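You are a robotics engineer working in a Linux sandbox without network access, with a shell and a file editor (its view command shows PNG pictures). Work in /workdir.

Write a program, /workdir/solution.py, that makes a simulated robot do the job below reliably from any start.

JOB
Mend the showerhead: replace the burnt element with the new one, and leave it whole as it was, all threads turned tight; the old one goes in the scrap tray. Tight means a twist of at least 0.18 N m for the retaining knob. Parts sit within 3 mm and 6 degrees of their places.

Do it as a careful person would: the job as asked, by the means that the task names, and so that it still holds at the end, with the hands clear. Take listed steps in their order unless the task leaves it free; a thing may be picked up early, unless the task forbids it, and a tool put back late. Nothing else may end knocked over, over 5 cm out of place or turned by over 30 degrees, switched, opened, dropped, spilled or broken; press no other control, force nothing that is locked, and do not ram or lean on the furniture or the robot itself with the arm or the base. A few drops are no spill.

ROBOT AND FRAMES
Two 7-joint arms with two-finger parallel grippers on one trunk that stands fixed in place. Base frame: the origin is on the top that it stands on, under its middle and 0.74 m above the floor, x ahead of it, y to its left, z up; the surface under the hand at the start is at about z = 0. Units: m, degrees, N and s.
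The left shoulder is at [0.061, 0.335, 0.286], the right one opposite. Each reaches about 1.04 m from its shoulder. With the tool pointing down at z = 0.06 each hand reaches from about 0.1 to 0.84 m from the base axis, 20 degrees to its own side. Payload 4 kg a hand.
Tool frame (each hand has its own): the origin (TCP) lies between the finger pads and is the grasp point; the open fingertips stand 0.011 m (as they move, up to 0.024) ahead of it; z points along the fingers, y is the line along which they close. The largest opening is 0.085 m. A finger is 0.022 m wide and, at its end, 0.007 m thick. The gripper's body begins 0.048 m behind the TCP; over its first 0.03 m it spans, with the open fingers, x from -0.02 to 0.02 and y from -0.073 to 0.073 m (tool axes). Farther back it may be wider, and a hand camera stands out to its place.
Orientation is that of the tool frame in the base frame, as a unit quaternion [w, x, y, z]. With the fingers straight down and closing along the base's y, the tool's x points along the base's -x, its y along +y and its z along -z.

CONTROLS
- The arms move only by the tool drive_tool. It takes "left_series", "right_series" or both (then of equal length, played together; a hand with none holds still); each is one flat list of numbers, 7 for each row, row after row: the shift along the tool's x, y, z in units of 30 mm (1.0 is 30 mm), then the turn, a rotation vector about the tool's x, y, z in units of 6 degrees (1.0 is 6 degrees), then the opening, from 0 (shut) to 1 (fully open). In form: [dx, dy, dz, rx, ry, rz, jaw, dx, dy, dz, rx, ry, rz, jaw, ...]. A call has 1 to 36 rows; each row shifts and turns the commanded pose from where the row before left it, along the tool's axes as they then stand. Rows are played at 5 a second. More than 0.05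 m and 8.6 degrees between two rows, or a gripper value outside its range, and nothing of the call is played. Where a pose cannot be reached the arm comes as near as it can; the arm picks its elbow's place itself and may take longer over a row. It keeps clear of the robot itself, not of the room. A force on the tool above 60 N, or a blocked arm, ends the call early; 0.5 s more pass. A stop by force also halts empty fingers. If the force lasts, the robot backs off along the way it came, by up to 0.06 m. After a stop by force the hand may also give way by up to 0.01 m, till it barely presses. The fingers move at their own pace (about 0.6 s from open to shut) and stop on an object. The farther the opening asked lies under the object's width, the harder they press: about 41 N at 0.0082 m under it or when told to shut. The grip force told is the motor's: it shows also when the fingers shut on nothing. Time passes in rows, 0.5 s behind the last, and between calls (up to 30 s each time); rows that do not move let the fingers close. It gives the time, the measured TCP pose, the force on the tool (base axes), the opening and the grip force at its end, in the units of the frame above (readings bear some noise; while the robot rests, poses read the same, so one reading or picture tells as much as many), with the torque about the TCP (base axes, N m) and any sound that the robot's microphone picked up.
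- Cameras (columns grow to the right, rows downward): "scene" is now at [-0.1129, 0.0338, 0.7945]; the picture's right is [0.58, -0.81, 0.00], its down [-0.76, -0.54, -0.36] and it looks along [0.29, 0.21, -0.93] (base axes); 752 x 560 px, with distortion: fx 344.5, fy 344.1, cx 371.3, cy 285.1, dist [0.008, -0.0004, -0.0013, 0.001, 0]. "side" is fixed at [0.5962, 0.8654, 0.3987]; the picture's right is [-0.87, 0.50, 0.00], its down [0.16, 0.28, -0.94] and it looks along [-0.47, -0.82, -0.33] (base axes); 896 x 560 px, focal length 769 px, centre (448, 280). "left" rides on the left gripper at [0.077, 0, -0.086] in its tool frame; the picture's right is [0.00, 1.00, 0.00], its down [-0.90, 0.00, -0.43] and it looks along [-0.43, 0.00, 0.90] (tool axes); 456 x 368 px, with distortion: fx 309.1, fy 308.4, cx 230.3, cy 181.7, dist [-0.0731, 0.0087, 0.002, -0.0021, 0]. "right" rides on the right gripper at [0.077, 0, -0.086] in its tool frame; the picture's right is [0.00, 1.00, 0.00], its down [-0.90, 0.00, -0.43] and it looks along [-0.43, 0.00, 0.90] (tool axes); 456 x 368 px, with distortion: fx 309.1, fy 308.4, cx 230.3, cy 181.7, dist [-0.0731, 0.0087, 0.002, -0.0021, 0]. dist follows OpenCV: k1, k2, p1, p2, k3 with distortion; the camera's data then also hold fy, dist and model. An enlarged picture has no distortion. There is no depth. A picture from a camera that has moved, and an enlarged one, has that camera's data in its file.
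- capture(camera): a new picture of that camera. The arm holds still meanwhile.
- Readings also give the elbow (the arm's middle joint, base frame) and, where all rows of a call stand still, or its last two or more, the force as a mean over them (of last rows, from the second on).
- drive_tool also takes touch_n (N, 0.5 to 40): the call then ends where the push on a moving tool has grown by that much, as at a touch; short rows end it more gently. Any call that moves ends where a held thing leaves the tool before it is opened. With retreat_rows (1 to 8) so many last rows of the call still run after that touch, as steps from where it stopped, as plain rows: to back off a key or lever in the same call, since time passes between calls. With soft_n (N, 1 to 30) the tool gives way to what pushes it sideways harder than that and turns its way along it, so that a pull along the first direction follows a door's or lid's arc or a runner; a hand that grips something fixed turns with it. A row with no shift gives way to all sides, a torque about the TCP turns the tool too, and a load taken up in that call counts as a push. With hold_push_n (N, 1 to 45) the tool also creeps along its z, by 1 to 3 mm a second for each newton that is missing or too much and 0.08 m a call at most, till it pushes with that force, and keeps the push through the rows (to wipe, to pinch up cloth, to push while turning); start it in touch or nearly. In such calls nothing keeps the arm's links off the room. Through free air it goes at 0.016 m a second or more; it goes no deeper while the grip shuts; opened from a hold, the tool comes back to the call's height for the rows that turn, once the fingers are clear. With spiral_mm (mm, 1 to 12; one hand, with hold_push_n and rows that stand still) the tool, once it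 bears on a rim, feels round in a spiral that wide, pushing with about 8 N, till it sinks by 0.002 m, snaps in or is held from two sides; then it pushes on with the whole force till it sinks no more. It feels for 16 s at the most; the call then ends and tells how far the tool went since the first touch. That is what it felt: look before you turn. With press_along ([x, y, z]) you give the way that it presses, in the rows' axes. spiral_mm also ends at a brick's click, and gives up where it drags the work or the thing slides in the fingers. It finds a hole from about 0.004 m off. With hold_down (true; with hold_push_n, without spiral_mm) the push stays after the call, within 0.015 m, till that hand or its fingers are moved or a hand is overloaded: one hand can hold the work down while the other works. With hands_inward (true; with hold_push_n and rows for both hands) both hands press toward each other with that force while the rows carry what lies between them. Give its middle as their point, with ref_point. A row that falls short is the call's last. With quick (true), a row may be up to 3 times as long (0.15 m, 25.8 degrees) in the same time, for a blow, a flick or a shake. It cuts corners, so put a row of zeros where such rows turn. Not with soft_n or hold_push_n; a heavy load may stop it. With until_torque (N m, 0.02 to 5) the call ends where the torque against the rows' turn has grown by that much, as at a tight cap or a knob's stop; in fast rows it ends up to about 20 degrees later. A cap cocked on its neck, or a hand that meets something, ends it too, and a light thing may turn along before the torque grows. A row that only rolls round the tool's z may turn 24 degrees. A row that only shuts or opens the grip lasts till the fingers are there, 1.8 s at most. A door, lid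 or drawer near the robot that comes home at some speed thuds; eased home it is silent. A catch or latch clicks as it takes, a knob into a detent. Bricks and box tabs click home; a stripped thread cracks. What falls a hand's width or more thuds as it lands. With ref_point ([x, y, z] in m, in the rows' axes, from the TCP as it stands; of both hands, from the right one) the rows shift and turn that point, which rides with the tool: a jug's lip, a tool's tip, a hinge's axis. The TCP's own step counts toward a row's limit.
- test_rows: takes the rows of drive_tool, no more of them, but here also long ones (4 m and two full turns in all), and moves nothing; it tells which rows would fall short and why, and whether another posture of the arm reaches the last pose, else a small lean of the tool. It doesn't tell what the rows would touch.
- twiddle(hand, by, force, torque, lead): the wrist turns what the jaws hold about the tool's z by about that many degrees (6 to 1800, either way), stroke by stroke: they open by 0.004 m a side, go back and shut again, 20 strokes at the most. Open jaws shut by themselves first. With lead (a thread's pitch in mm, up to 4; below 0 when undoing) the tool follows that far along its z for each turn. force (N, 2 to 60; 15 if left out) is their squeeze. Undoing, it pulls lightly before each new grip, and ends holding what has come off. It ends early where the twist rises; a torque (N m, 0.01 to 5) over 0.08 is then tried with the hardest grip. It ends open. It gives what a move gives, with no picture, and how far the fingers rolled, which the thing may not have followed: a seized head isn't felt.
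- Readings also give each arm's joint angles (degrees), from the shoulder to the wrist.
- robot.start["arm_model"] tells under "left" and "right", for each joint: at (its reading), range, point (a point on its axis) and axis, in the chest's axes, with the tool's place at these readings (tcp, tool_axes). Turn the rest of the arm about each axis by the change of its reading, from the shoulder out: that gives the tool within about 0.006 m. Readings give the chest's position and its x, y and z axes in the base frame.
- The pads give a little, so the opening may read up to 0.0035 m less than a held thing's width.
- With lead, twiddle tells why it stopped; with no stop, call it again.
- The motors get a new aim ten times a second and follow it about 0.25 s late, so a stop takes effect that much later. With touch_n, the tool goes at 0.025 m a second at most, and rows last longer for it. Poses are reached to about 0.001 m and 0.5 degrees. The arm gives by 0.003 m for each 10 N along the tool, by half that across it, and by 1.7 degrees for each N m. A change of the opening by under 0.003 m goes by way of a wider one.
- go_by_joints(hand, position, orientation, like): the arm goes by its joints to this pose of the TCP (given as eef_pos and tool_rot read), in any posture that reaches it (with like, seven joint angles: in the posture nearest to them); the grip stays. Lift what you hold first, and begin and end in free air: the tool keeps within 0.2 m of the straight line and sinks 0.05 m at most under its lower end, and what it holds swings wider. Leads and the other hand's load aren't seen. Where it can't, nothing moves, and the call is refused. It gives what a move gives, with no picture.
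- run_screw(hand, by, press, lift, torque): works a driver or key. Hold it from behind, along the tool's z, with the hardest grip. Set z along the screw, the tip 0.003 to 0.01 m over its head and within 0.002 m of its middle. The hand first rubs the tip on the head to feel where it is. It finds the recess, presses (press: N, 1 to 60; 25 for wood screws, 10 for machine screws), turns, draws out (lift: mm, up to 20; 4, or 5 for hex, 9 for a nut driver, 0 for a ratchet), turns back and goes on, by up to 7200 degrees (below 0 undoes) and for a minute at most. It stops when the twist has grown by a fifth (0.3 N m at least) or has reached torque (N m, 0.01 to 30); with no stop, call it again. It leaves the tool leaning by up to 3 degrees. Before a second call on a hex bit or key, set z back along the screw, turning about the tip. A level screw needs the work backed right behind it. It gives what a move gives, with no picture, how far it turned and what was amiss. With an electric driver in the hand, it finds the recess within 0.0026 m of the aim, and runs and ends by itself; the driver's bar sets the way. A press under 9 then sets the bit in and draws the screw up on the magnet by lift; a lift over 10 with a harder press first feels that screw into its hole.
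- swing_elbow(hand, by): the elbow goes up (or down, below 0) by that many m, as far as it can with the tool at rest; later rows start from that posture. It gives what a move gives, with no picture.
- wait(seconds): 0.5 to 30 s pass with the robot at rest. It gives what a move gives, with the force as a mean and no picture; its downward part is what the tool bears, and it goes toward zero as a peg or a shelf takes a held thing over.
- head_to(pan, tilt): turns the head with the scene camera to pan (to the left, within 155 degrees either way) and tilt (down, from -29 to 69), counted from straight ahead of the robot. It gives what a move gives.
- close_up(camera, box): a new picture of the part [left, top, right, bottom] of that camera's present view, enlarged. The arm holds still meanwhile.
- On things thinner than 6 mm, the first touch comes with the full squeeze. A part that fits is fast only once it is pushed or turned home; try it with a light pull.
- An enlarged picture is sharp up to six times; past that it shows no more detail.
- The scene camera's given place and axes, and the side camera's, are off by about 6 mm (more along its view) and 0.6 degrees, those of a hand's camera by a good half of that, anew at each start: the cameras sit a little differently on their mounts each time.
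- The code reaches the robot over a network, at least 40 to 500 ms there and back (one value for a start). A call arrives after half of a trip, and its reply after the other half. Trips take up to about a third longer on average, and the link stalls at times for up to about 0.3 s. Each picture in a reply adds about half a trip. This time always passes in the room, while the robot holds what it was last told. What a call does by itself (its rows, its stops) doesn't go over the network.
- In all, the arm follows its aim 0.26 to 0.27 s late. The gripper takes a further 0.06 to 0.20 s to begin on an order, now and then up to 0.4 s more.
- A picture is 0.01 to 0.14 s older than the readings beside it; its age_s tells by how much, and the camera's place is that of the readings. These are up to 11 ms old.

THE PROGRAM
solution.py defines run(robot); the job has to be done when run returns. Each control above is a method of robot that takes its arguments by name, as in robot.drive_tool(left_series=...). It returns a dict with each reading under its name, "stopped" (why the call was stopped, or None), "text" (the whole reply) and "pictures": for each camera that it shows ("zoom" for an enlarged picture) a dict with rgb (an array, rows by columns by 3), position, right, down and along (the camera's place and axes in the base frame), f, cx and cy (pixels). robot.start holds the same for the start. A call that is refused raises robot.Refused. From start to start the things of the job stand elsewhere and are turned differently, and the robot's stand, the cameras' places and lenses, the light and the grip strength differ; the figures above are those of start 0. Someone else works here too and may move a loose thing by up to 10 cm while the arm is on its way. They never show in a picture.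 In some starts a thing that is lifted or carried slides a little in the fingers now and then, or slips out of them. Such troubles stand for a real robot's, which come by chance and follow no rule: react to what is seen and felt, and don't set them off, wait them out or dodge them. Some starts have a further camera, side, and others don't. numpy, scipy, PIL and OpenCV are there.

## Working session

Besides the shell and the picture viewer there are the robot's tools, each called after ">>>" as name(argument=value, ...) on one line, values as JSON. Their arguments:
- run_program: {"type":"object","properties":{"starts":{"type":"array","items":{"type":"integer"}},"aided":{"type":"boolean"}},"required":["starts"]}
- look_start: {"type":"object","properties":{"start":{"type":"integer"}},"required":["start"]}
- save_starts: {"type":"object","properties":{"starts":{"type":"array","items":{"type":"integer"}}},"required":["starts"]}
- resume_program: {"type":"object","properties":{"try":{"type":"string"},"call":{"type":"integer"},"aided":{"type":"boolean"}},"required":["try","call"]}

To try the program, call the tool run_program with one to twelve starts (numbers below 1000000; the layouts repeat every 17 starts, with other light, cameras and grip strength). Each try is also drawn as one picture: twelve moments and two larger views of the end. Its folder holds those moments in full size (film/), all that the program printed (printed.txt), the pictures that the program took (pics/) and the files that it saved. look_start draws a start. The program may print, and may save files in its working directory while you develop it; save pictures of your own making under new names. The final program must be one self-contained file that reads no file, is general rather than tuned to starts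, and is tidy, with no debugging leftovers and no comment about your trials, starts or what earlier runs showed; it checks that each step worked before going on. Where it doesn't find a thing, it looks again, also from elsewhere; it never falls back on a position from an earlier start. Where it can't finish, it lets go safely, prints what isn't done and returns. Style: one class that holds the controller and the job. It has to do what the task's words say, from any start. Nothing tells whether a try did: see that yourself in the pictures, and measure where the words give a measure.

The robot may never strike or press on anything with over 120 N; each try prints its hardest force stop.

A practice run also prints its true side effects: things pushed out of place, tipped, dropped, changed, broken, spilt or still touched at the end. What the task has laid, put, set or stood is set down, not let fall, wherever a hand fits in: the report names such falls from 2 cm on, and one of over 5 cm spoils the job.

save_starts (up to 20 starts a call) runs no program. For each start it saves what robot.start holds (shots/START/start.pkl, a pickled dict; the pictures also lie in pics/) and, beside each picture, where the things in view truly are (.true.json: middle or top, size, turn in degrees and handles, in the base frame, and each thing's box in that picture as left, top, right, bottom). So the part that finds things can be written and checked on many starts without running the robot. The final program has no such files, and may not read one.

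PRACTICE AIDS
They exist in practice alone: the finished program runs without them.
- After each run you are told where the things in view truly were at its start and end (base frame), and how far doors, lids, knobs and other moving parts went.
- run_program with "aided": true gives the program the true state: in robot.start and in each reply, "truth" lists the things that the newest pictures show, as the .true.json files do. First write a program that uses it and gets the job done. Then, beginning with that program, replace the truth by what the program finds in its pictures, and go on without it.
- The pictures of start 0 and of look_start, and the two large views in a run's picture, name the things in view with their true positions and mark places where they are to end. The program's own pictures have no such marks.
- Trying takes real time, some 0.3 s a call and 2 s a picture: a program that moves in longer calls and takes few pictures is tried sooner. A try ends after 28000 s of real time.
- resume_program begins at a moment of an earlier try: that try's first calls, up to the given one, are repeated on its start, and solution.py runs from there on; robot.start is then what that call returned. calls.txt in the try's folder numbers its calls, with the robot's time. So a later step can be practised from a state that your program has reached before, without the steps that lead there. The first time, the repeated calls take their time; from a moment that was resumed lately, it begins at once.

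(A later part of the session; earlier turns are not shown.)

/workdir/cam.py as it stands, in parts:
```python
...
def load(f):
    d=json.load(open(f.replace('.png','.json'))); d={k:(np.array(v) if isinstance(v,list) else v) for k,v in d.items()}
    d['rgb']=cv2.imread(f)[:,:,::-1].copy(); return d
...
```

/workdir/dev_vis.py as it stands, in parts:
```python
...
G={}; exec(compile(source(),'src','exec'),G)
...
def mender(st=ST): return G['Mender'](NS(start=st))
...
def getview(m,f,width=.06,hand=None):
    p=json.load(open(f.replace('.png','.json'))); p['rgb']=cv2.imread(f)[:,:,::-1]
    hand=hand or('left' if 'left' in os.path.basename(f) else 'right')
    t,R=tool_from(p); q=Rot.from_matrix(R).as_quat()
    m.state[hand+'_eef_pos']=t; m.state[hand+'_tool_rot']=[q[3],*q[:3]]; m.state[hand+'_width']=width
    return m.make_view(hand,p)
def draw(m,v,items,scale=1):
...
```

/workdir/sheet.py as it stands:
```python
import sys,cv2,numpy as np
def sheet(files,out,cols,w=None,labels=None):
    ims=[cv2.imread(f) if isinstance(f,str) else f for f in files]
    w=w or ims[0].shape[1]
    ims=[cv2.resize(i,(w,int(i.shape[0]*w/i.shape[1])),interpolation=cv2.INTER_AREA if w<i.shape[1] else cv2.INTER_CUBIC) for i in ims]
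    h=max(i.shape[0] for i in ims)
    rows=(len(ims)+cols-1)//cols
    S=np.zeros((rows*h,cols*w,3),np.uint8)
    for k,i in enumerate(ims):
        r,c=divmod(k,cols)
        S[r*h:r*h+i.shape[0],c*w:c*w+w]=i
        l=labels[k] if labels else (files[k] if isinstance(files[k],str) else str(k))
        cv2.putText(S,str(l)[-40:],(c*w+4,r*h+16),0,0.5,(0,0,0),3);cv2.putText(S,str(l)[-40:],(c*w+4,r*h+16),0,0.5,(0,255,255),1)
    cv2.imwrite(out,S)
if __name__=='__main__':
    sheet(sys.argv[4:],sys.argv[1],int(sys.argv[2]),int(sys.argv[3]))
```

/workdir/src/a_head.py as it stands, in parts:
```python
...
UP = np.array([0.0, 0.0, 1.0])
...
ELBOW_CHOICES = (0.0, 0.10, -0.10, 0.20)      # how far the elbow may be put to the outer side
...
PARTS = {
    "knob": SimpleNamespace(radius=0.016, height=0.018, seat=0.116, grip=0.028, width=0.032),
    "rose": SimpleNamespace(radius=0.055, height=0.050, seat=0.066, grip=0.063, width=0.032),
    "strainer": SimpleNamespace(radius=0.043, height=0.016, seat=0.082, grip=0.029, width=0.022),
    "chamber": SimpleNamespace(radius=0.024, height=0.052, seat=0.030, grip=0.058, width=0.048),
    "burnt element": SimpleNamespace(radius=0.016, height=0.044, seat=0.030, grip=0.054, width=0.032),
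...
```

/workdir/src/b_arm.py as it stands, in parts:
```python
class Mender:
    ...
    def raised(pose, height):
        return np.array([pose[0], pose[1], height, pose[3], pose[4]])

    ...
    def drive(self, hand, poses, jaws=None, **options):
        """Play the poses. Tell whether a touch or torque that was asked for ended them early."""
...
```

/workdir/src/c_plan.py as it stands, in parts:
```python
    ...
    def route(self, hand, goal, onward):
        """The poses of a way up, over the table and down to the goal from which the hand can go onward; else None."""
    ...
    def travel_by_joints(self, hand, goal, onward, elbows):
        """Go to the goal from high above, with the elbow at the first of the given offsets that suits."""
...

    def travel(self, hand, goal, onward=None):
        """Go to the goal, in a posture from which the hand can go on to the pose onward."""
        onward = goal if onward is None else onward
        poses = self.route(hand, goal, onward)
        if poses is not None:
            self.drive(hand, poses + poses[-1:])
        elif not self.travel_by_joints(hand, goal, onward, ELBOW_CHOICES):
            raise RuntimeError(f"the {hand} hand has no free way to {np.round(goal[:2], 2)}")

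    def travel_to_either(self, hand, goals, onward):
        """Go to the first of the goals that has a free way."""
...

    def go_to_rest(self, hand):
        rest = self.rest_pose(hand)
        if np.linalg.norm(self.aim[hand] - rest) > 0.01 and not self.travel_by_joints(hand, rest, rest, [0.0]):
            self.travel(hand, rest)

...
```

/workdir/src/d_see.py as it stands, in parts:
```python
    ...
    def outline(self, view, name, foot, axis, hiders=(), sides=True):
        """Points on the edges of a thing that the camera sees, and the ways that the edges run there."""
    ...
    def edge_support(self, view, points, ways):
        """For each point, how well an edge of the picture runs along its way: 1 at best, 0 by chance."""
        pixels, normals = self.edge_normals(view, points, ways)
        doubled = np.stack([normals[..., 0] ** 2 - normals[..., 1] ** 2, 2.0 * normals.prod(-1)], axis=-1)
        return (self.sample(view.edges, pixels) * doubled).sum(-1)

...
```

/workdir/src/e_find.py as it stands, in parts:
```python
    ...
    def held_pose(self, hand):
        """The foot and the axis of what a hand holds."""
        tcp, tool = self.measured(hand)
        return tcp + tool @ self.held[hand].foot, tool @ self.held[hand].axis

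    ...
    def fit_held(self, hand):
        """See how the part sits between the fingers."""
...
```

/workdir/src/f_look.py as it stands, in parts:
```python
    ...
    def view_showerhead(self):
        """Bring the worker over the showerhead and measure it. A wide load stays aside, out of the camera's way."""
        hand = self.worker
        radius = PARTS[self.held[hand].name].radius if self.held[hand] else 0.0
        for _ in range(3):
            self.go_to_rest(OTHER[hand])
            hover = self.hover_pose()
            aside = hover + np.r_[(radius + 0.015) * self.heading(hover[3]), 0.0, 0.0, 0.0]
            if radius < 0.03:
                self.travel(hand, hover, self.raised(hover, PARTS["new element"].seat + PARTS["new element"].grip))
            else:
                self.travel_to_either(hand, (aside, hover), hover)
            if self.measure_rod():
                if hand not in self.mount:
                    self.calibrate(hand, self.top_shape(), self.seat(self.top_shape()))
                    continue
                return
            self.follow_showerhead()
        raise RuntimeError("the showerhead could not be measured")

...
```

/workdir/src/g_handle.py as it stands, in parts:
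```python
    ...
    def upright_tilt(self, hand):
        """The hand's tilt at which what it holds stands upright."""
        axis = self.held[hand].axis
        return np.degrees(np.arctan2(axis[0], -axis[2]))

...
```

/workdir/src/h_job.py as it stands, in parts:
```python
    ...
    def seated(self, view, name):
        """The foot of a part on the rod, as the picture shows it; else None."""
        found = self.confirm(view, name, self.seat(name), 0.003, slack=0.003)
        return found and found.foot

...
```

```bash
cd /workdir && cat src/g_handle.py src/h_job.py
```

```text
    # ---------------------------------------------------------- handling the parts

    def grip_height(self, name, tilt):
        """The TCP's height over a part's foot; a leaning hand reaches deeper."""
        return PARTS[name].grip - 0.00023 * abs(tilt)

    def open_for(self, name):
        return (PARTS[name].width + FINGER_ROOM) / FULL_OPENING

    def holds(self, hand, name):
        return abs(self.state[hand + "_width"] - PARTS[name].width) < 0.0045

    def grasp(self, hand, name, foot):
        """Come down on a part, as the hand is now turned, and shut the fingers on it."""
        yaw, tilt = self.aim[hand][3:]
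        pose = np.r_[foot + self.grip_height(name, tilt) * UP, yaw, tilt]
        self.jaw[hand] = self.open_for(name)
        self.drive(hand, [self.aim[hand]] + self.line(self.aim[hand], self.raised(pose, pose[2] + 0.028), step=0.03))
        if self.move(hand, pose, step=0.005, touch_n=6.0) and self.aim[hand][2] > pose[2] + 0.002:
            raise RuntimeError(f"the fingers met something on the way down to the {name}")
        self.set_jaw(hand, 0.0)
        if not self.holds(hand, name):
            self.set_jaw(hand, PARTS[name].width + FINGER_ROOM)
            raise RuntimeError(f"the fingers missed the {name}")
        tcp, tool = self.measured(hand)
        self.held[hand] = SimpleNamespace(name=name, foot=tool.T @ (foot - tcp) * [1.0, 0.0, 1.0],
                                          axis=self.tool_axes(pose).T @ UP)

    def let_go(self, hand):
        """Open the fingers, and tell where the part's foot stands."""
        foot = self.held_pose(hand)[0]
        name, self.held[hand] = self.held[hand].name, None
        self.set_jaw(hand, PARTS[name].width + FINGER_ROOM)
        return foot

    def upright_tilt(self, hand):
        """The hand's tilt at which what it holds stands upright."""
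        axis = self.held[hand].axis
        return np.degrees(np.arctan2(axis[0], -axis[2]))

    def carrying_pose(self, hand, foot, yaw, lean=0.0):
        """The pose in which the held part has its foot at this place."""
        pose = np.array([0.0, 0.0, 0.0, yaw, self.upright_tilt(hand) + lean])
        pose[:3] = foot - self.tool_axes(pose) @ self.held[hand].foot
        return pose

    def lower(self, hand, pose, slowly_from):
        """Lower the held part to the pose, slowly from this far above. Tell how much higher it came to rest."""
        self.move(hand, self.raised(pose, pose[2] + slowly_from), step=0.025)
        self.move(hand, self.raised(pose, pose[2] - 0.006), step=0.004, touch_n=4.0)
        return self.measured(hand)[0][2] - pose[2]

    def lift(self, hand, foot_height):
        rise = foot_height - self.held_pose(hand)[0][2]
        self.move_to_height(hand, self.aim[hand][2] + max(rise, 0.0), step=0.008)

    def reach_for(self, hand, name, tilts):
        """The cost and the pose for grasping a loose part; else None."""
        foot = self.loose[name]
        like = self.parked_yaw.get((hand, name))
        choices = [choice for tilt in tilts
                   for choice in self.pose_choices(hand, foot, foot[2] + self.grip_height(name, tilt), like, [tilt])]
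        return (self.best_pose(hand, choices, self.room([name]))
                or self.best_pose(hand, [(cost + 2.0, pose) for cost, pose in choices], self.room([name, "clutter"])))

    def pick_up(self, hand, name, pose):
        """Look at a loose part and take it. Tell False if it turned out to be elsewhere."""
        self.go_to_rest(OTHER[hand])
        self.travel(hand, self.raised(pose, HOVER_HEIGHT), pose)
        foot, part = self.loose[name], PARTS[name]
        for _ in range(2):
            view = self.close_up(hand, foot + part.height * UP, part.radius + 0.03)
            found = self.confirm(view, name, foot, 0.016, slack=0.002 if hand in self.mount else 0.005)
            if not found:
                self.loose[name] = self.search_for(hand, name, lambda view: self.find_loose(view, name)).foot
                return False
            self.loose[name] = foot = np.r_[found.foot[:2], np.clip(found.foot[2], 0.0, TRAY_FLOOR)]
            if hand in self.mount:
                break
            self.calibrate(hand, name, foot)
        self.grasp(hand, name, foot)
        del self.loose[name]
        self.lift(hand, foot[2] + 0.03)
        return True

    def fetch(self, hand, name):
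        """Take a loose part with the hand upright. One that can't be had so is first put on a free place."""
        for _ in range(5):
            if self.held[OTHER[hand]]:
                self.park(OTHER[hand], taker=hand)
            if self.held[hand] and (self.held[hand].name != name or abs(self.upright_tilt(hand)) > MOST_TILT):
                self.park(hand, taker=hand)
            if self.held[hand]:
                return
            upright = self.reach_for(hand, name, [0.0])
            options = [(upright[0] - 1.5, hand, upright[1])] if upright else []
            if not upright or upright[0] > 1.5:
                for helper, extra in ((hand, 0.0), (OTHER[hand], 1.0)):
                    found = self.reach_for(helper, name, GRASP_TILTS)
                    options += [(found[0] + extra, helper, found[1])] if found else []
            if not options:
                raise RuntimeError(f"neither hand can get at the {name}")
            _, helper, pose = min(options, key=lambda option: option[0])
            self.pick_up(helper, name, pose)
        raise RuntimeError(f"the {name} could not be picked up")

    def free_place(self, hand, taker):
        """The pose for setting the held part on the bare table, clear of the holder's way and where taker gets at it."""
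        name, points, room = self.held[hand].name, self.map_points(), self.room()
        part, tilt = PARTS[name], self.upright_tilt(hand)
        spare = self.depth(self.open_at[0] & (self.heights() == 0.0)) - part.radius
        from_rod, from_way = self.showerhead_distance(HOLDER_WAY)
        cost = 3.0 * from_rod + 50.0 * (np.maximum(0.028 - spare, 0.0) + np.maximum(0.075 + part.radius - from_way, 0.0))
        cost += 10.0 * spare
        cost[(spare < 0.01) | (from_way < 0.035 + part.radius)] = np.inf
        if "new element" in self.loose:
            cost[np.linalg.norm(points - self.loose["new element"][:2], axis=-1) < 0.06 + part.radius] = np.inf
        best = (np.inf, None)
        while cost.min() < best[0]:
            cell = np.unravel_index(cost.argmin(), MAP_SHAPE)
            place, place_cost = points[cell], cost[cell]
            cost[np.linalg.norm(points - place, axis=-1) < 0.025] = np.inf
            found = self.best_pose(hand, self.pose_choices(hand, place, self.grip_height(name, tilt), None, [tilt]), room)
            taken = found and (found if (taker, tilt) == (hand, 0.0) else self.best_pose(
                taker, self.pose_choices(taker, place, part.grip), room))
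            if taken and place_cost + taken[0] + found[0] - abs(tilt) / 15.0 < best[0]:
                best = (place_cost + taken[0] + found[0] - abs(tilt) / 15.0, found[1])
        if best[1] is None:
            raise RuntimeError(f"there is no free place for the {name}")
        return best[1]

    def park(self, hand, taker):
        """Set the held part down on a free place."""
        name = self.held[hand].name
        for _ in range(4):
            pose = self.free_place(hand, taker)
            place = np.r_[pose[:2], 0.0]
            self.go_to_rest(OTHER[hand])
            self.travel(hand, self.raised(pose, self.hover_height(hand)), pose)
            if not self.is_bare(hand, place, PARTS[name].radius + 0.005):
                continue
            self.fit_held(hand)
            if self.lower(hand, self.carrying_pose(hand, place, pose[3]), 0.022) < 0.005:
                self.loose[name] = self.let_go(hand) * [1.0, 1.0, 0.0]
                self.parked_yaw[hand, name] = pose[3]
                return
            self.open_at[0] &= np.linalg.norm(self.map_points() - place[:2], axis=-1) > PARTS[name].radius
        raise RuntimeError(f"the {name} could not be set down")

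    def reach_tray(self, hand):
        """The cost and the pose for standing the burnt element in the scrap tray; else None."""
        depth = self.depth(self.tray)
        height = TRAY_FLOOR + PARTS["burnt element"].grip
        cells = [cell for cell in map(tuple, np.argwhere(depth > min(0.04, depth.max() - 0.008))) if not np.any(np.mod(cell, 2))]
        choices = [(cost + 30.0 * (depth.max() - depth[cell]), pose) for cell in cells[::len(cells) // 12 + 1]
                   for cost, pose in self.pose_choices(hand, self.map_points()[cell], height, None, TRAY_TILTS)[::2]]
        return self.best_pose(hand, choices, self.room(["burnt element"]))

    # ----------------------------------------------------------- holding the pipe

    def hold_pipe(self):
        """Take the pipe with the other hand while the worker waits over the rod."""
        hand, holder = self.worker, OTHER[self.worker]
        self.view_pipe()
        plan = self.plan_hold(hand, self.joints(hand), self.aim[hand])
        if plan is None:
            self.worker = None
            raise RuntimeError("the hands have no room to work at the showerhead together")
        self.move(hand, np.r_[self.rod, HOVER_HEIGHT, plan.wait_yaw, 0.0])
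        self.jaw[holder] = PIPE_OPENING / FULL_OPENING
        planned, grip = self.rod, self.pipe_pose(plan.lean)
        plan.retreat = self.pipe_pose(plan.lean, PIPE_APPROACH)
        if not self.travel_by_joints(holder, plan.retreat, grip, [plan.elbow_out]):
            raise RuntimeError(f"the {holder} hand has no free way to the pipe")
        self.hold = plan
        if not self.measure_rod() or np.linalg.norm(self.rod - planned) > 0.004:
            raise RuntimeError("the showerhead has been moved")
        self.move(holder, self.pipe_pose(plan.lean, 0.04))
        if self.move(holder, grip, step=0.006, touch_n=6.0):
            raise RuntimeError("the fingers met something on the way to the pipe")
        if abs(self.set_jaw(holder, 0.0) - PIPE_WIDTH) > 0.004:
            raise RuntimeError("the fingers missed the pipe")
        view = self.measure_rod()
        if not view:
            raise RuntimeError("the showerhead could not be measured")
        return view

    def release_pipe(self):
        """Raise the worker to where it waits, and take the holder away."""
        hand, holder = OTHER[self.hold.holder], self.hold.holder
        waiting = np.r_[self.aim[hand][:3], self.hold.wait_yaw, self.aim[hand][4]]
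        self.move(hand, waiting)
        self.move_to_height(hand, max(waiting[2], self.hover_height(hand)), step=0.03)
        self.set_jaw(holder, PIPE_OPENING)
        self.move(holder, self.hold.retreat, step=0.03)
        self.hold = None
        self.go_to_rest(holder)

    # ------------------------------------------------------------------ the knob

    def turn_knob(self, foot, yaw, step=ROLL_STEP, **options):
        """Turn the held knob along its thread. Give its new place, and whether the torque ended the turn."""
        hand = self.worker
        start = self.aim[hand][3]
        yaws = np.linspace(start, yaw, 1 + int(np.ceil(abs(yaw - start) / step - 1e-6)))
        stopped = self.drive(hand, [self.carrying_pose(hand, foot + PITCH * (turned - start) / 360.0 * UP, turned)
                                    for turned in yaws], **options)
        return foot + PITCH * (self.aim[hand][3] - start) / 360.0 * UP, stopped

    def regrip_knob(self, foot, yaw):
        """Open the fingers, roll the hand to this yaw and take the knob again, in its middle."""
        hand, grip = self.worker, PARTS["knob"].grip
        start = np.r_[foot + grip * UP, self.aim[hand][3], 0.0]
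        roll = [self.aim[hand], *self.line(self.aim[hand], start), start,
                *self.line(start, np.r_[start[:3], yaw, 0.0], turn=ROLL_STEP)]
        self.held[hand] = None
        self.drive(hand, roll + roll[-1:] * 2, [self.open_for("knob")] * len(roll) + [0.0] * 2)
        if not self.holds(hand, "knob"):
            raise RuntimeError("the fingers missed the knob")
        self.held[hand] = SimpleNamespace(name="knob", foot=grip * UP, axis=-UP)

    def knob_is_on_thread(self):
        """Try the held knob with a light pull."""
        hand = self.worker
        rest = self.aim[hand]
        for rise in (0.002, 0.004):
            self.drive(hand, [self.raised(rest, rest[2] + rise)] * 3)
            pull = -self.mean_force(hand)[2]
            if pull > 3.0:
                break
        self.drive(hand, [rest])
        return pull > 3.0

    def twist(self):
        """The torque with which the knob resists being tightened."""
        readings = [self.state[self.worker + "_ft_torque"][2]]
        if readings[0] > 0.6 * TIGHT_TORQUE:
            readings += [self.call("wait", seconds=0.5)[self.worker + "_ft_torque"][2] for _ in range(2)]
        return np.median(readings)

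    def tighten_knob(self, foot):
        """Go on in small turns. Give the knob's place, and whether it has become tight."""
        hand, (low, high) = self.worker, self.hold.stroke
        for turns in range(16):
            if self.aim[hand][3] < low + 3.0:
                self.regrip_knob(foot, min(low + 60.0, high))
            foot, _ = self.turn_knob(foot, self.aim[hand][3] - 3.0)
            twist = self.twist()
            if twist >= TIGHT_TORQUE:
                return foot, True
            if turns >= 3 and twist < 0.05 and foot[2] > PARTS["knob"].seat + 0.002:
                break
        return foot, False

    def start_thread(self):
        """Set the held knob on the rod and turn it till the thread takes. Give its place."""
        hand, (low, high) = self.worker, self.hold.stroke
        self.fit_held(hand)
        foot = np.r_[self.rod, THREAD_START]
        self.move(hand, self.carrying_pose(hand, foot + 0.014 * UP, self.hold.wait_yaw), step=0.025)
        for _ in range(3):
            self.move(hand, self.carrying_pose(hand, foot + 0.014 * UP, high))
            height = self.lower(hand, self.carrying_pose(hand, foot, high), 0.014)
            if abs(height) < 0.004:
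                pressed, _ = self.turn_knob(foot + (height - 0.001) * UP, low, step=8.0)
                self.move_to_height(hand, self.aim[hand][2] + 0.001)
                if self.knob_is_on_thread():
                    return foot + (pressed - foot - (height - 0.001) * UP)
            self.lift(hand, THREAD_START + 0.014)
        raise RuntimeError("the knob did not take on the thread")

    # ------------------------------------------------------------------- the job

    def choose_worker(self):
        """The worker is the hand that leaves the other the most room and best reaches the element and the tray."""
        merits = {}
        for hand in HANDS:
            hover = self.over_rod(hand)
            joints = None if hover is None else self.posture(hand, hover)
            plan = None if joints is None else self.plan_hold(hand, joints, hover)
            if plan:
                errands = [self.reach_tray(hand)] + [self.reach_for(hand, name, [0.0]) for name in self.loose]
                merits[hand] = plan.score - sum(0.1 * found[0] if found else 0.6 for found in errands)
        if not merits:
            raise RuntimeError("the hands have no room to work at the showerhead together")
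        self.worker, self.rod_yaw = max(merits, key=merits.get), None

    def seated(self, view, name):
        """The foot of a part on the rod, as the picture shows it; else None."""
        found = self.confirm(view, name, self.seat(name), 0.003, slack=0.003)
        return found and found.foot

    def unscrew_knob(self):
        hand = self.worker
        if "knob" in self.stack:
            view = self.hold_pipe()
            found = self.confirm(view, "knob", self.seat("knob") + 0.003 * UP, 0.005, slack=0.004)
            if not found:
                raise RuntimeError("the knob is not on the rod")
            foot = np.r_[found.foot[:2], np.clip(found.foot[2], PARTS["knob"].seat, THREAD_START)]
            self.grasp(hand, "knob", foot)
            self.held[hand].foot = PARTS["knob"].grip * UP
            low, high = self.hold.stroke
            while True:
                foot, _ = self.turn_knob(foot, high)
                if foot[2] > PARTS["knob"].seat + 0.005 and not self.knob_is_on_thread():
                    break
                if foot[2] > ROD_TOP + 0.002:
                    raise RuntimeError("the knob does not come off")
                self.regrip_knob(foot, low)
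            if self.move_to_height(hand, self.aim[hand][2] + 0.016, step=0.003, touch_n=5.0):
                raise RuntimeError("the knob is still on its thread")
            self.stack.remove("knob")
            self.release_pipe()
        if self.held[hand]:
            self.park(hand, taker=hand)

    def take_off(self, name):
        hand = self.worker
        if name in self.stack:
            self.view_showerhead()
            self.grasp(hand, name, self.seat(name))
            self.lift(hand, ROD_TOP + 0.008)
            self.stack.remove(name)
        if self.held[hand]:
            self.park(hand, taker=hand)

    def pull_element(self):
        hand, name = self.worker, "burnt element"
        if name in self.stack:
            self.hold_pipe()
            self.grasp(hand, name, self.seat(name))
            self.move_to_height(hand, self.aim[hand][2] + 0.012, step=0.002)
            self.lift(hand, ROD_TOP + 0.008)
            self.stack.remove(name)
            self.release_pipe()

    def scrap_element(self):
        name = "burnt element"
        for _ in range(4):
            for hand in (self.worker, OTHER[self.worker]):
                found = self.reach_tray(hand)
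                if found:
                    break
            else:
                raise RuntimeError("neither hand can get at the scrap tray")
            self.fetch(hand, name)
            pose = found[1]
            self.travel(hand, self.raised(pose, self.hover_height(hand)), pose)
            tray = self.find_scrap_tray(self.capture(hand))
            if tray is None or self.depth(tray)[self.map_cells(pose)] < 0.03:
                self.tray = self.search_for(hand, "scrap tray", self.find_scrap_tray)
                self.in_tray |= self.tray
                self.update_ground()
                continue
            self.fit_held(hand)
            foot = np.r_[pose[:2], TRAY_FLOOR + PARTS[name].radius * np.sin(np.radians(abs(pose[4])))]
            if abs(self.lower(hand, self.carrying_pose(hand, foot, pose[3], pose[4]), 0.03)) < 0.005:
                self.loose[name] = np.r_[self.let_go(hand)[:2], TRAY_FLOOR]
                self.move_to_height(hand, HOVER_HEIGHT, step=0.03, still=1)
                self.capture(hand)
                return
        raise RuntimeError("the burnt element could not be set down in the scrap tray")

    def put_on(self, name):
        hand = self.worker
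        if name not in self.stack:
            self.fetch(hand, name)
            for _ in range(3):
                self.view_showerhead()
                self.fit_held(hand)
                pose = self.carrying_pose(hand, self.seat(name), self.rod_yaw)
                height = self.lower(hand, pose, ROD_TOP + 0.018 - PARTS[name].seat)
                if name == "new element" and height < 0.008:
                    self.move(hand, self.raised(pose, pose[2] - 0.008), step=0.002, touch_n=20.0)
                    height = self.measured(hand)[0][2] - pose[2]
                if height < 0.003:
                    break
                self.lift(hand, ROD_TOP + 0.018)
            else:
                raise RuntimeError(f"the {name} did not go onto the rod")
            self.let_go(hand)
            self.stack.append(name)
        self.check_seat(name)

    def check_seat(self, name):
        self.view_showerhead()
        view = self.close_up(self.worker, self.seat(name) + PARTS[name].height * UP, PARTS[name].radius + 0.015)
        found = self.confirm(view, name, self.seat(name), 0.004, slack=0.003)
        if not found or np.linalg.norm(found.foot - self.seat(name)) > 0.003:
            raise RuntimeError(f"the {name} does not sit in its place")

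    def screw_knob(self):
        hand = self.worker
        if "knob" not in self.stack:
            self.fetch(hand, "knob")
        view = self.hold_pipe()
        if "knob" in self.stack:
            found = self.confirm(view, "knob", self.seat("knob") + 0.003 * UP, 0.005, slack=0.004)
            if not found:
                raise RuntimeError("the knob is not on the rod")
            foot = np.r_[found.foot[:2], np.clip(found.foot[2], PARTS["knob"].seat, THREAD_START)]
            self.grasp(hand, "knob", foot)
        else:
            foot = self.start_thread()
            self.stack.append("knob")
        low, high = self.hold.stroke
        turned, tight = 0.0, False
        while not tight:
            if turned > MOST_TURNS * 360.0:
                raise RuntimeError("the knob does not become tight")
            foot[2] = max(foot[2], PARTS["knob"].seat)
            self.regrip_knob(foot, high)
            foot, stopped = self.turn_knob(foot, low, until_torque=0.12)
            turned += max(high - self.aim[hand][3], 30.0)
            if stopped:
                foot, tight = self.tighten_knob(foot)
        self.let_go(hand)
        self.release_pipe()
        self.check_seat("knob")

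    def recover(self):
        """Get the hands into free air. What is on the rod stays there."""
        for hand in HANDS:
            held = self.held[hand]
            if held and (held.name in self.stack or not self.holds(hand, held.name)):
                foot = self.let_go(hand)
                if held.name not in self.stack:
                    self.loose[held.name] = foot * [1.0, 1.0, 0.0]
        if self.hold:
            hand = OTHER[self.hold.holder]
            if not self.held[hand]:
                self.set_jaw(hand, PARTS["knob"].width + FINGER_ROOM)
            self.move_to_height(hand, max(self.aim[hand][2], ROD_TOP + 0.012 + PARTS["knob"].grip), step=0.008)
            self.release_pipe()
        for hand in HANDS:
            self.move_to_height(hand, max(self.aim[hand][2], self.hover_height(hand)), step=0.01)

    def withdraw(self):
        """Set down what is still held, and take both hands away."""
        for hand in HANDS:
            if self.held[hand]:
                self.park(hand, taker=hand)
        for hand in HANDS:
            self.go_to_rest(hand)

    def steps(self):
        covers = ("rose", "strainer", "chamber")
        return [("find the showerhead, the new element and the scrap tray", self.survey),
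                ("unscrew the knob", self.unscrew_knob),
                *((f"take off the {name}", partial(self.take_off, name)) for name in covers),
                ("pull out the burnt element", self.pull_element),
                ("put the burnt element in the scrap tray", self.scrap_element),
                *((f"put on the {name}", partial(self.put_on, name)) for name in ("new element", *covers[::-1])),
                ("screw the knob tight", self.screw_knob)]

    def attempt(self, action):
        """Do something; if it goes wrong, say why and tell False."""
        try:
            action()
            return True
        except (RuntimeError, self.robot.Refused) as trouble:
            print(f"Trouble: {trouble}.")
            return False

    def do_step(self, action):
        for _ in range(TRIES):
            ready = self.worker or self.tray is None or self.attempt(self.choose_worker)
            if ready and self.attempt(action):
                return True
            self.attempt(self.recover)
        return False

    def mend(self):
        steps = self.steps()
        while steps and self.do_step(steps[0][1]):
            steps.pop(0)
        self.attempt(self.withdraw)
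        print("Not done: " + "; ".join(words for words, _ in steps) + "." if steps else "The showerhead is mended.")


def run(robot):
    Mender(robot).mend()
```

```bash
cd /workdir && cat mkdev.sh mock.py t8.py dev_truth.py dev_vis.py t10.py e13.py layouts.py; nproc; free -g
```

```text
#!/bin/sh
# dev build: real source + truth painter + script
{ cat src/*.py; sed -n '/^def paint/,$p' dev_truth.py; cat $1; } > solution.py
# dev: kinematic stand-in for the robot (no pictures, no contact)
import numpy as np,pickle
from kin import Arm
from scipy.spatial.transform import Rotation as Rot
class Refused(Exception): pass
class Mock:
    Refused=Refused
    def __init__(s,n):
        s.start=pickle.load(open(f'/workdir/shots/{n}/start.pkl','rb')); st=s.start; s.t=0; s.calls=0
        s.arm={h:Arm(st['arm_model'][h],st['chest position']) for h in('left','right')}
        s.q={h:np.radians(st[h+'_joint angles']) for h in s.arm}; s.cmd={h:s.arm[h].fk(s.q[h])[:2] for h in s.arm}; s.w={h:.085 for h in s.arm}
        s.cam={h:(s.cmd[h][1].T@(np.array(st['pictures'][h]['position'])-s.cmd[h][0]),s.cmd[h][1].T@np.c_[st['pictures'][h]['right'],st['pictures'][h]['down'],st['pictures'][h]['along']]) for h in s.arm}
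        s.F={h:np.zeros(3) for h in s.arm}; s.T={h:np.zeros(3) for h in s.arm}
    def reply(s,stopped=None,text=''):
        s.calls+=1; r=dict(stopped=stopped,text=text,time=s.t,pictures={})
        for h in s.arm:
            p,R=s.arm[h].fk(s.q[h])[:2]; q=Rot.from_matrix(R).as_quat()
            r.update({h+'_eef_pos':p.round(4).tolist(),h+'_tool_rot':[q[3],*q[:3]],h+'_width':s.w[h],h+'_joint angles':np.degrees(s.q[h]).tolist(),h+'_force':s.F[h].tolist(),h+'_ft_torque':s.T[h].tolist(),h+'_gripper_force':0})
        return r
    def row(s,h,row,kw): s.w[h]=row[6]*.085
    def drive_tool(s,left_series=None,right_series=None,**kw):
        for h,ser in(('left',left_series),('right',right_series)):
            if ser is None: continue
            rows=np.array(ser).reshape(-1,7); assert 1<=len(rows)<=36,len(rows)
            for r in rows:
                d,a=np.linalg.norm(r[:3])*.03,np.linalg.norm(r[3:6])*6
                assert d<=.05 and 0<=r[6]<=1,r
                assert a<=8.6 or (a<=24 and d<6e-5 and np.hypot(r[3],r[4])<1e-3),r
            s.t+=.6
            for k,r in enumerate(rows):
                p,R=s.cmd[h]; s.cmd[h]=(p+R@r[:3]*.03,R@Rot.from_rotvec(np.radians(r[3:6]*6)).as_matrix())
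                s.t+=max(.2,np.linalg.norm(r[:3])*.03/.025 if 'touch_n' in kw else 0)
                stop=s.row(h,r,kw)
                s.q[h]=s.arm[h].step(s.q[h],*s.cmd[h])
                lo,hi=s.arm[h].rng.T; assert np.all((s.q[h]>lo)&(s.q[h]<hi)),(h,np.degrees(s.q[h]))
                if stop: return s.reply(stop)
        return s.reply()
    def test_rows(s,**kw): return s.reply(text='every row is in reach')
    def go_by_joints(s,hand,position,orientation,like):
        R=Rot.from_quat([*orientation[1:],orientation[0]]).as_matrix(); q=s.arm[hand].step(np.radians(like),np.array(position),R)
        assert abs(q-np.radians(like)).max()<.02
        s.t+=.6+np.degrees(abs(q-s.q[hand]).max())/20; s.q[hand]=q; s.cmd[hand]=(np.array(position),R); return s.reply()
    def pic(s,h):
        p,R=s.cmd[h]; d=dict(s.start['pictures'][h]); A=R@s.cam[h][1]; d.update(position=p+R@s.cam[h][0],right=A[:,0],down=A[:,1],along=A[:,2]); s.t+=.15; return d
    def capture(s,camera): r=s.reply(); r['pictures']={camera:s.pic(camera)}; return r
    def close_up(s,camera,box):
        assert 0<=box[0]<box[2]<=456 and 0<=box[1]<box[3]<=368,box
        r=s.reply(); r['pictures']={'zoom':s.pic(camera)}; return r
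import sys; from mock import *; from dev_truth import truth
import solution
for n in range(17):
    r=Mock(n); r.start['truth']=list(truth(n).values()); print(n,end=' '); solution.Dev.T={}; solution.run(r)
import json,glob,pickle,numpy as np,cv2
def truth(s):
    T={}
    for f in sorted(glob.glob(f'/workdir/shots/{s}/pics/*.true.json')):
        d=json.load(open(f)); d=d if isinstance(d,list) else d.get('things',d)
        for t in d: T.setdefault(t['name']+(str(t['centre']) if 'plug' in t['name'] else ''),t)
    return T
def paint(m,T,G):
    P=m.map_points(); g=np.zeros(G['MAP_SHAPE'])
    for n,t in T.items():
        if n.endswith('tray') or n=='leaflet':
            o=P-t['centre'][:2]; u=o@m.heading(t['yaw']); v=o@m.heading(t['yaw']+90)
            ins=(abs(u)<t['size'][0]/2)&(abs(v)<t['size'][1]/2)
            if n=='leaflet':
                v=v*np.sign(m.heading(t['yaw']+90)[0]); g=np.maximum(g,np.clip((v+t['size'][1]/2)*1.4,0,.27)*(abs(u)<.24))
            else: g[ins]=.024
        elif 'corners' in t:
            c=np.array(t['corners'])[:,:2]; im=np.zeros(g.shape,np.uint8)
            cv2.fillConvexPoly(im,cv2.convexHull(np.int32((c-G['MAP_CORNER'])/G['MAP_CELL'])[:,::-1].copy()),1)
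            g[im>0]=np.maximum(g[im>0],.069 if 'shirt' in n else .012)
    m.ground=g
    b=T['shower body']; m.rod=np.array(b['centre'][:2])+.036*m.heading(b['yaw']); m.pipe=m.wrap(b['yaw']+180)
    if 'new element' in T: m.loose['new element']=np.array([*T['new element']['centre'][:2],T['new element']['foot_top_z'][0]])
    if 'scrap tray' in T: m.tray=np.array(T['scrap tray']['centre'][:2])
import pickle,json,numpy as np,cv2,glob,os
from types import SimpleNamespace as NS
from scipy.spatial.transform import Rotation as Rot
np.set_printoptions(precision=4,suppress=True,linewidth=170,legacy='1.25')
def source(): return ''.join(open(f).read() for f in sorted(glob.glob('/workdir/src/*.py')))
G={}; exec(compile(source(),'src','exec'),G)
ST=pickle.load(open('/workdir/shots/3/start.pkl','rb'))
def mender(st=ST): return G['Mender'](NS(start=st))
def tool_from(p):
    A=np.c_[p['right'],p['down'],p['along']]; c,s=np.cos(np.radians(25.6)),np.sin(np.radians(25.6))
    L=np.array([[0,1,0],[-c,0,-s],[-s,0,c]]).T
    R=A@L.T; return np.array(p['position'])-R@[.077,0,-.086],R
def getview(m,f,width=.06,hand=None):
    p=json.load(open(f.replace('.png','.json'))); p['rgb']=cv2.imread(f)[:,:,::-1]
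    hand=hand or('left' if 'left' in os.path.basename(f) else 'right')
    t,R=tool_from(p); q=Rot.from_matrix(R).as_quat()
    m.state[hand+'_eef_pos']=t; m.state[hand+'_tool_rot']=[q[3],*q[:3]]; m.state[hand+'_width']=width
    return m.make_view(hand,p)
def draw(m,v,items,scale=1):
    im=np.ascontiguousarray(v.rgb[:,:,::-1]).astype(np.uint8); im=cv2.resize(im,None,fx=scale,fy=scale,interpolation=cv2.INTER_CUBIC)
    for name,foot,axis,hid in items:
        pts,w=m.outline(v,name,foot,axis,hid)
        if len(pts)==0: continue
        s=m.edge_support(v,pts,w)
        for p,k in zip(m.project(v,pts),s): cv2.circle(im,tuple(int(x) for x in ((p+.5)*scale-.5)*8),9,(0,255,0) if k>.4 else (0,0,255),-1,cv2.LINE_AA,3)
    return im
from dev_vis import *
from dev_truth import *
def views(m,s,run='015'):
    fs=sorted(glob.glob(f'runs/{run}_start{s}/pics/*_left.png')+glob.glob(f'runs/{run}_start{s}/pics/*_right.png'))
    return [getview(m,f,.085) for f in fs[2:8+(s==9)]]
def col(v):
    r,g,b=np.moveaxis(v.log,2,0); return np.dstack([r-g,b-g,(r+g+b)/3])
if __name__=='__main__':
  for s in (0,1,2,4,5,6,8,9,12,13,14,16):
    m=mender(); T=truth(s); paint(m,T,G); V=views(m,s)
    for h in('left','right'):
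        vs=[v for v in V if v.hand==h]
        P=np.dstack([m.map_points(),np.zeros(G['MAP_SHAPE'])]); ok=(P[...,0]>0)&(P[...,0]<.42)&(abs(P[...,1])<.45); P=P[ok]
        C=np.vstack([m.sample(col(v),m.project(v,P))[m.visible(v,P,m.fingers(v))] for v in vs])
        H,ea,eb=np.histogram2d(C[:,0],C[:,1],bins=np.arange(-1,1,.03)); H=cv2.GaussianBlur(H,(0,0),1); i,j=np.unravel_index(H.argmax(),H.shape)
        near=np.hypot(C[:,0]-ea[i]-.015,C[:,1]-eb[j]-.015)<.1; t=np.median(C[near],0); d=C[near]-t
        out=f"{s} {h[0]} tab {t.round(2)} sd {d.std(0).round(2)} "
        v=vs[2]
        g=lambda n,z,d=0: np.r_[np.array(T[n]['centre'][:2])+d,z] if n in T else np.array([9,9,0.])
        for n,p in (('rose',np.r_[m.rod+[.035,0],.104]),('knob',np.r_[m.rod,.134]),('el',g('new element',.046,[.01,0])),('red',g('scrap tray',.004)),('yel',g('spares tray',.004)),('or',g('small orange t-shirt',.04,[0,-.04])),('ye',g('small yellow t-shirt',.04))):
            for v in vs[::-1]:
                if m.visible(v,p[None],m.fingers(v))[0]:
                    out+=f"{n}{(m.sample(col(v),m.project(v,p[None]))[0]-t).round(1 if n in('red','yel','or','ye') else 2).tolist()} ".replace(', ',',').replace('0.','.'); break
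        import re; print(re.sub(r'(\.\d\d)\d+',r'\1',out))

def run(robot):
    s=Mender(robot); h='right'; L=[]
    def note(tag):
        t,R=s.measured(h); L.append((tag,((t-s.aim[h][:3])*1000).round(1).tolist(),np.degrees(s.turn_vector(R@s.tool_axes(s.aim[h]).T)).round(2).tolist()))
    s.move_to_height(h,.36); s.go_to_rest(h)
    A=np.array([.3,-.4,.30,150,0]); B=A+[0,.09,0,0,0]
    for k in range(6):
        P=(A,B)[k%2]
        s.move(h,P); note('fast')
        for j in range(2): s.drive(h,[P]); note(' still')
        s.drive(h,[P]*5); note(' still5')
        s.drive(h,[P+[0,0,.0002,0,0]]); note(' tiny')
        s.drive(h,[P+[0,0,-.002,0,0]]); note(' 2mm')
        s.move(h,P+[0,0,-.02,0,0],step=.004); note(' 4mm rows')
        s.move(h,P+[0,0,-.04,0,0],step=.004,touch_n=5); note(' 4mm rows touch')
        s.move(h,P+[0,0,-.08,0,0],step=.01); note(' 10mm rows')
    for k in range(8):
        P=(A,B)[k%2]
        s.drive(h,s.line(s.aim[h],P+[0,0,.002,0,0])+[P]); note('fast+2mm')
    for k in range(8):
        P=(A,B)[k%2]
        s.drive(h,s.line(s.aim[h],P+[0,0,.004,0,0])+[P+[0,0,z,0,0] for z in(.003,.002,.001,0)]); note('fast+4x1mm')
    open('log.txt','w').write('\n'.join(map(str,L)))
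L={0:(.127,.192,-47,.263,.438,.237,-.074),1:(.248,-.07,30,.162,.221,.188,-.278),2:(.226,-.117,34,.204,.25,.211,-.294),3:(.175,.098,16,.217,.225,.257,-.089),4:(.28,-.103,25,.237,.16,.227,-.286),5:(.117,.172,-23,.266,.512,.245,-.078),6:(.148,.007,19,.056,.24,.211,-.191),7:(.208,-.115,47,.203,.141,.226,-.293),8:(.196,.029,-33,.158,.154,.255,-.2),9:(.062,.128,-1,.26,.016,.177,-.184),10:(.187,-.067,22,.208,.161,.25,-.256),11:(.192,-.121,18,.159,.086,.207,-.305),12:(.176,-.087,4,.222,.055,.249,-.264),13:(.183,.16,-12,.171,.287,.204,-.115),14:(.19,.048,-35,.036,.171,.192,-.237),15:(.14,.093,17,.139,.234,.246,-.134),16:(.168,.19,-8,.293,.352,.234,-.086)}
2
               total        used        free      shared  buff/cache   available
Mem:               3           0           3           0           0           3
Swap:              0           0           0
```

View /workdir/start0/pics/000_scene.png

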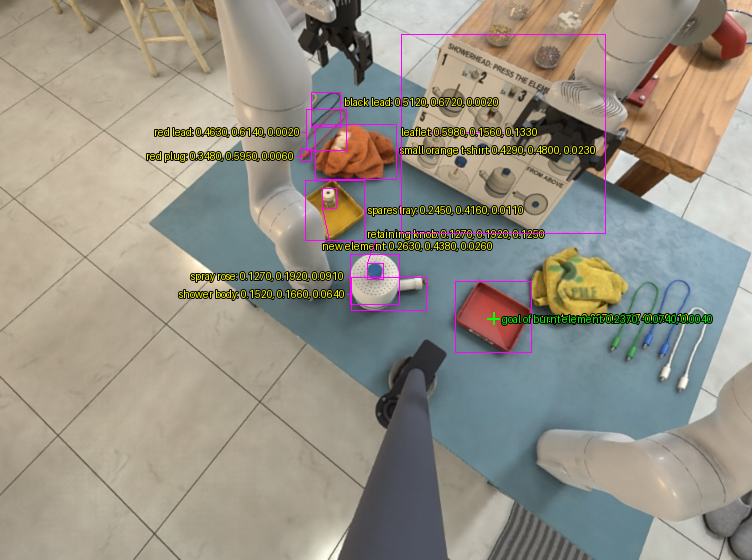

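```bash
cd /workdir && python - <<'E'
import re
p='src/c_plan.py'; s=open(p).read()
a=s.index('    def travel(self'); b=s.index('    def go_to_rest')
s=s[:a]+'''    def try_travel(self, hand, goal, onward):
        """Go to the goal, in a posture from which the hand can go on to the pose onward. Tell if there was a way."""
        poses = self.route(hand, goal, onward)
        if poses is None:
            return self.travel_by_joints(hand, goal, onward, ELBOW_CHOICES)
        self.drive(hand, poses + poses[-1:])
        return True

    def travel(self, hand, goal, onward=None):
        if not self.try_travel(hand, goal, goal if onward is None else onward):
            raise RuntimeError(f"the {hand} hand has no free way to {np.round(goal[:2], 2)}")

'''+s[b:]
open(p,'w').write(s)
p='src/f_look.py'; s=open(p).read()
s=s.replace('''            if radius < 0.03:
                self.travel(hand, hover, self.raised(hover, PARTS["new element"].seat + PARTS["new element"].grip))
            else:
                self.travel_to_either(hand, (aside, hover), hover)
''','''            if radius < 0.03 or not self.try_travel(hand, aside, hover):
                self.travel(hand, hover, self.raised(hover, PARTS["new element"].seat + PARTS["new element"].grip))
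''')
open(p,'w').write(s)
p='src/h_job.py'; s=open(p).read()
a=s.index('    def seated('); b=s.index('    def unscrew_knob')
s=s[:a]+s[b:]
open(p,'w').write(s)
E
ls runs/009_start3/pics | head -80; ls runs/010_start3/pics runs/011_start3/pics runs/012_start3/pics; cat t7.py | head -50
```

```text
091_scene.json
091_scene.png
097_right.json
097_right.png
101_right.json
101_right.png
102_zoom.json
102_zoom.png
105_right.json
105_right.png
109_right.json
109_right.png
110_zoom.json
110_zoom.png
117_right.json
117_right.png
121_right.json
121_right.png
122_zoom.json
122_zoom.png
125_right.json
125_right.png
129_right.json
129_right.png
130_zoom.json
130_zoom.png
137_right.json
137_right.png
140_right.json
140_right.png
141_zoom.json
141_zoom.png
144_right.json
144_right.png
149_right.json
149_right.png
150_zoom.json
150_zoom.png
156_right.json
156_right.png
160_right.json
160_right.png
161_zoom.json
161_zoom.png
162_zoom.json
162_zoom.png
runs/010_start3/pics:
165_zoom.json
165_zoom.png
170_right.json
170_right.png
179_right.json
179_right.png
186_right.json
186_right.png
190_right.json
190_right.png
191_zoom.json
191_zoom.png
196_right.json
196_right.png
197_zoom.json
197_zoom.png
219_right.json
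219_right.png

runs/011_start3/pics:
221_right.json
221_right.png
228_right.json
228_right.png
229_zoom.json
229_zoom.png
232_right.json
232_right.png
233_zoom.json
233_zoom.png
238_zoom.json
238_zoom.png
239_right.json
239_right.png
250_zoom.json
250_zoom.png
262_right.json
262_right.png
265_right.json
265_right.png
266_zoom.json
266_zoom.png
269_right.json
269_right.png
270_zoom.json
270_zoom.png
275_zoom.json
275_zoom.png
276_right.json
276_right.png
282_right.json
282_right.png
283_zoom.json
283_zoom.png
286_right.json
286_right.png
287_zoom.json
287_zoom.png
292_zoom.json
292_zoom.png
293_right.json
293_right.png
299_right.json
299_right.png
300_zoom.json
300_zoom.png
303_right.json
303_right.png
304_zoom.json
304_zoom.png
310_zoom.json
310_zoom.png
311_right.json
311_right.png
316_right.json
316_right.png
317_zoom.json
317_zoom.png

runs/012_start3/pics:
318_zoom.json
318_zoom.png
322_right.json
322_right.png
323_zoom.json
323_zoom.png
328_zoom.json
328_zoom.png
from dev_vis import *
from sheet import sheet
m=mender(); m.mount['right']=np.load('mount3.npy'); UP=G['UP']
v=getview(m,'runs/012_start3/pics/323_zoom.png',.043); v2=getview(m,'runs/003_start3/pics/004_right.png',.085);v3=getview(m,'runs/003_start3/pics/006_right.png',.085)
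K=G['SHAPES']['knob']
for r in(.0155,.016,.0163):
  for zs in(.013,.014,.015):
    for rt in(.012,.0125):
      K.sections=[(0,r,zs,r)]; K.rings=[(0,r),(zs,r),(.018,rt)]
      o=[m.fit_standing(w,'knob',np.array(f),.004,slack=.005) for w,f in((v,[.322,.008,0]),(v2,[.175,.098,.116]),(v3,[.175,.098,.116]))]
      print(r,zs,rt,[((a.foot*1000).round(1),round(a.score,2)) for a in o])
```

```bash
cd /workdir && cat sheet.py && cat > t14.py <<'E'
from dev_vis import *
m=mender(); m.mount['right']=np.load('mount3.npy'); UP=G['UP']; PARTS=G['PARTS']
items=[('rose','009_start3/pics/110_zoom'),('rose','009_start3/pics/109_right'),('strainer','009_start3/pics/130_zoom'),('chamber','009_start3/pics/150_zoom'),('burnt element','010_start3/pics/179_right'),
('new element','011_start3/pics/238_zoom'),('new element','011_start3/pics/250_zoom'),('chamber','011_start3/pics/275_zoom'),('strainer','011_start3/pics/292_zoom'),('rose','011_start3/pics/310_zoom'),('knob','012_start3/pics/328_zoom')]
ims=[]
for n,f in items:
    v=getview(m,'runs/'+f+'.png',PARTS[n].width,'right')
    m.close_up=lambda *a,v=v:v
    m.held['right']=NS(name=n,foot=PARTS[n].grip*UP,axis=-UP)
    ok=m.fit_held('right'); h=m.held['right']; foot,ax=m.held_pose('right')
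    pts,w=m.outline(v,n,foot,ax); print(n,f[-8:],ok,(h.foot*1000).round(1),round(m.upright_tilt('right'),1),len(pts),m.edge_support(v,pts,w).mean().round(2))
    im=draw(m,v,[(n,foot,ax,())]); ims.append(cv2.resize(im,(456,368),interpolation=cv2.INTER_AREA))
while len(ims)%4: ims.append(ims[0]*0)
cv2.imwrite('v/a.png',np.vstack([np.hstack(ims[i:i+4]) for i in range(0,len(ims),4)]))
E
python t14.py
```

```text
import sys,cv2,numpy as np
def sheet(files,out,cols,w=None,labels=None):
    ims=[cv2.imread(f) if isinstance(f,str) else f for f in files]
    w=w or ims[0].shape[1]
    ims=[cv2.resize(i,(w,int(i.shape[0]*w/i.shape[1])),interpolation=cv2.INTER_AREA if w<i.shape[1] else cv2.INTER_CUBIC) for i in ims]
    h=max(i.shape[0] for i in ims)
    rows=(len(ims)+cols-1)//cols
    S=np.zeros((rows*h,cols*w,3),np.uint8)
    for k,i in enumerate(ims):
        r,c=divmod(k,cols)
        S[r*h:r*h+i.shape[0],c*w:c*w+w]=i
        l=labels[k] if labels else (files[k] if isinstance(files[k],str) else str(k))
        cv2.putText(S,str(l)[-40:],(c*w+4,r*h+16),0,0.5,(0,0,0),3);cv2.putText(S,str(l)[-40:],(c*w+4,r*h+16),0,0.5,(0,255,255),1)
    cv2.imwrite(out,S)
if __name__=='__main__':
    sheet(sys.argv[4:],sys.argv[1],int(sys.argv[2]),int(sys.argv[3]))
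rose 110_zoom False [ 0.  0. 63.] -0.0 21 0.04
rose 09_right True [-0.8  0.2 61.7] 0.0 112 0.82
strainer 130_zoom False [ 0.  0. 29.] -0.0 15 0.04
chamber 150_zoom False [ 0.  0. 58.] -0.0 29 -0.1
burnt element 79_right True [ 0.5  0.1 53.5] 0.1 61 0.87
new element 238_zoom True [-6.8  0.2 57.3] 5.5 64 0.81
new element 250_zoom True [-6.3  0.1 57.1] 5.0 64 0.82
chamber 275_zoom True [ 0.1  0.4 56.3] 0.1 79 0.84
strainer 292_zoom True [ 0.6  0.3 26.9] 0.2 65 0.83
rose 310_zoom True [ 0.6  0.3 62.3] 0.1 70 0.72
knob 328_zoom True [-0.4  0.3 25.7] 0.5 55 0.73
```

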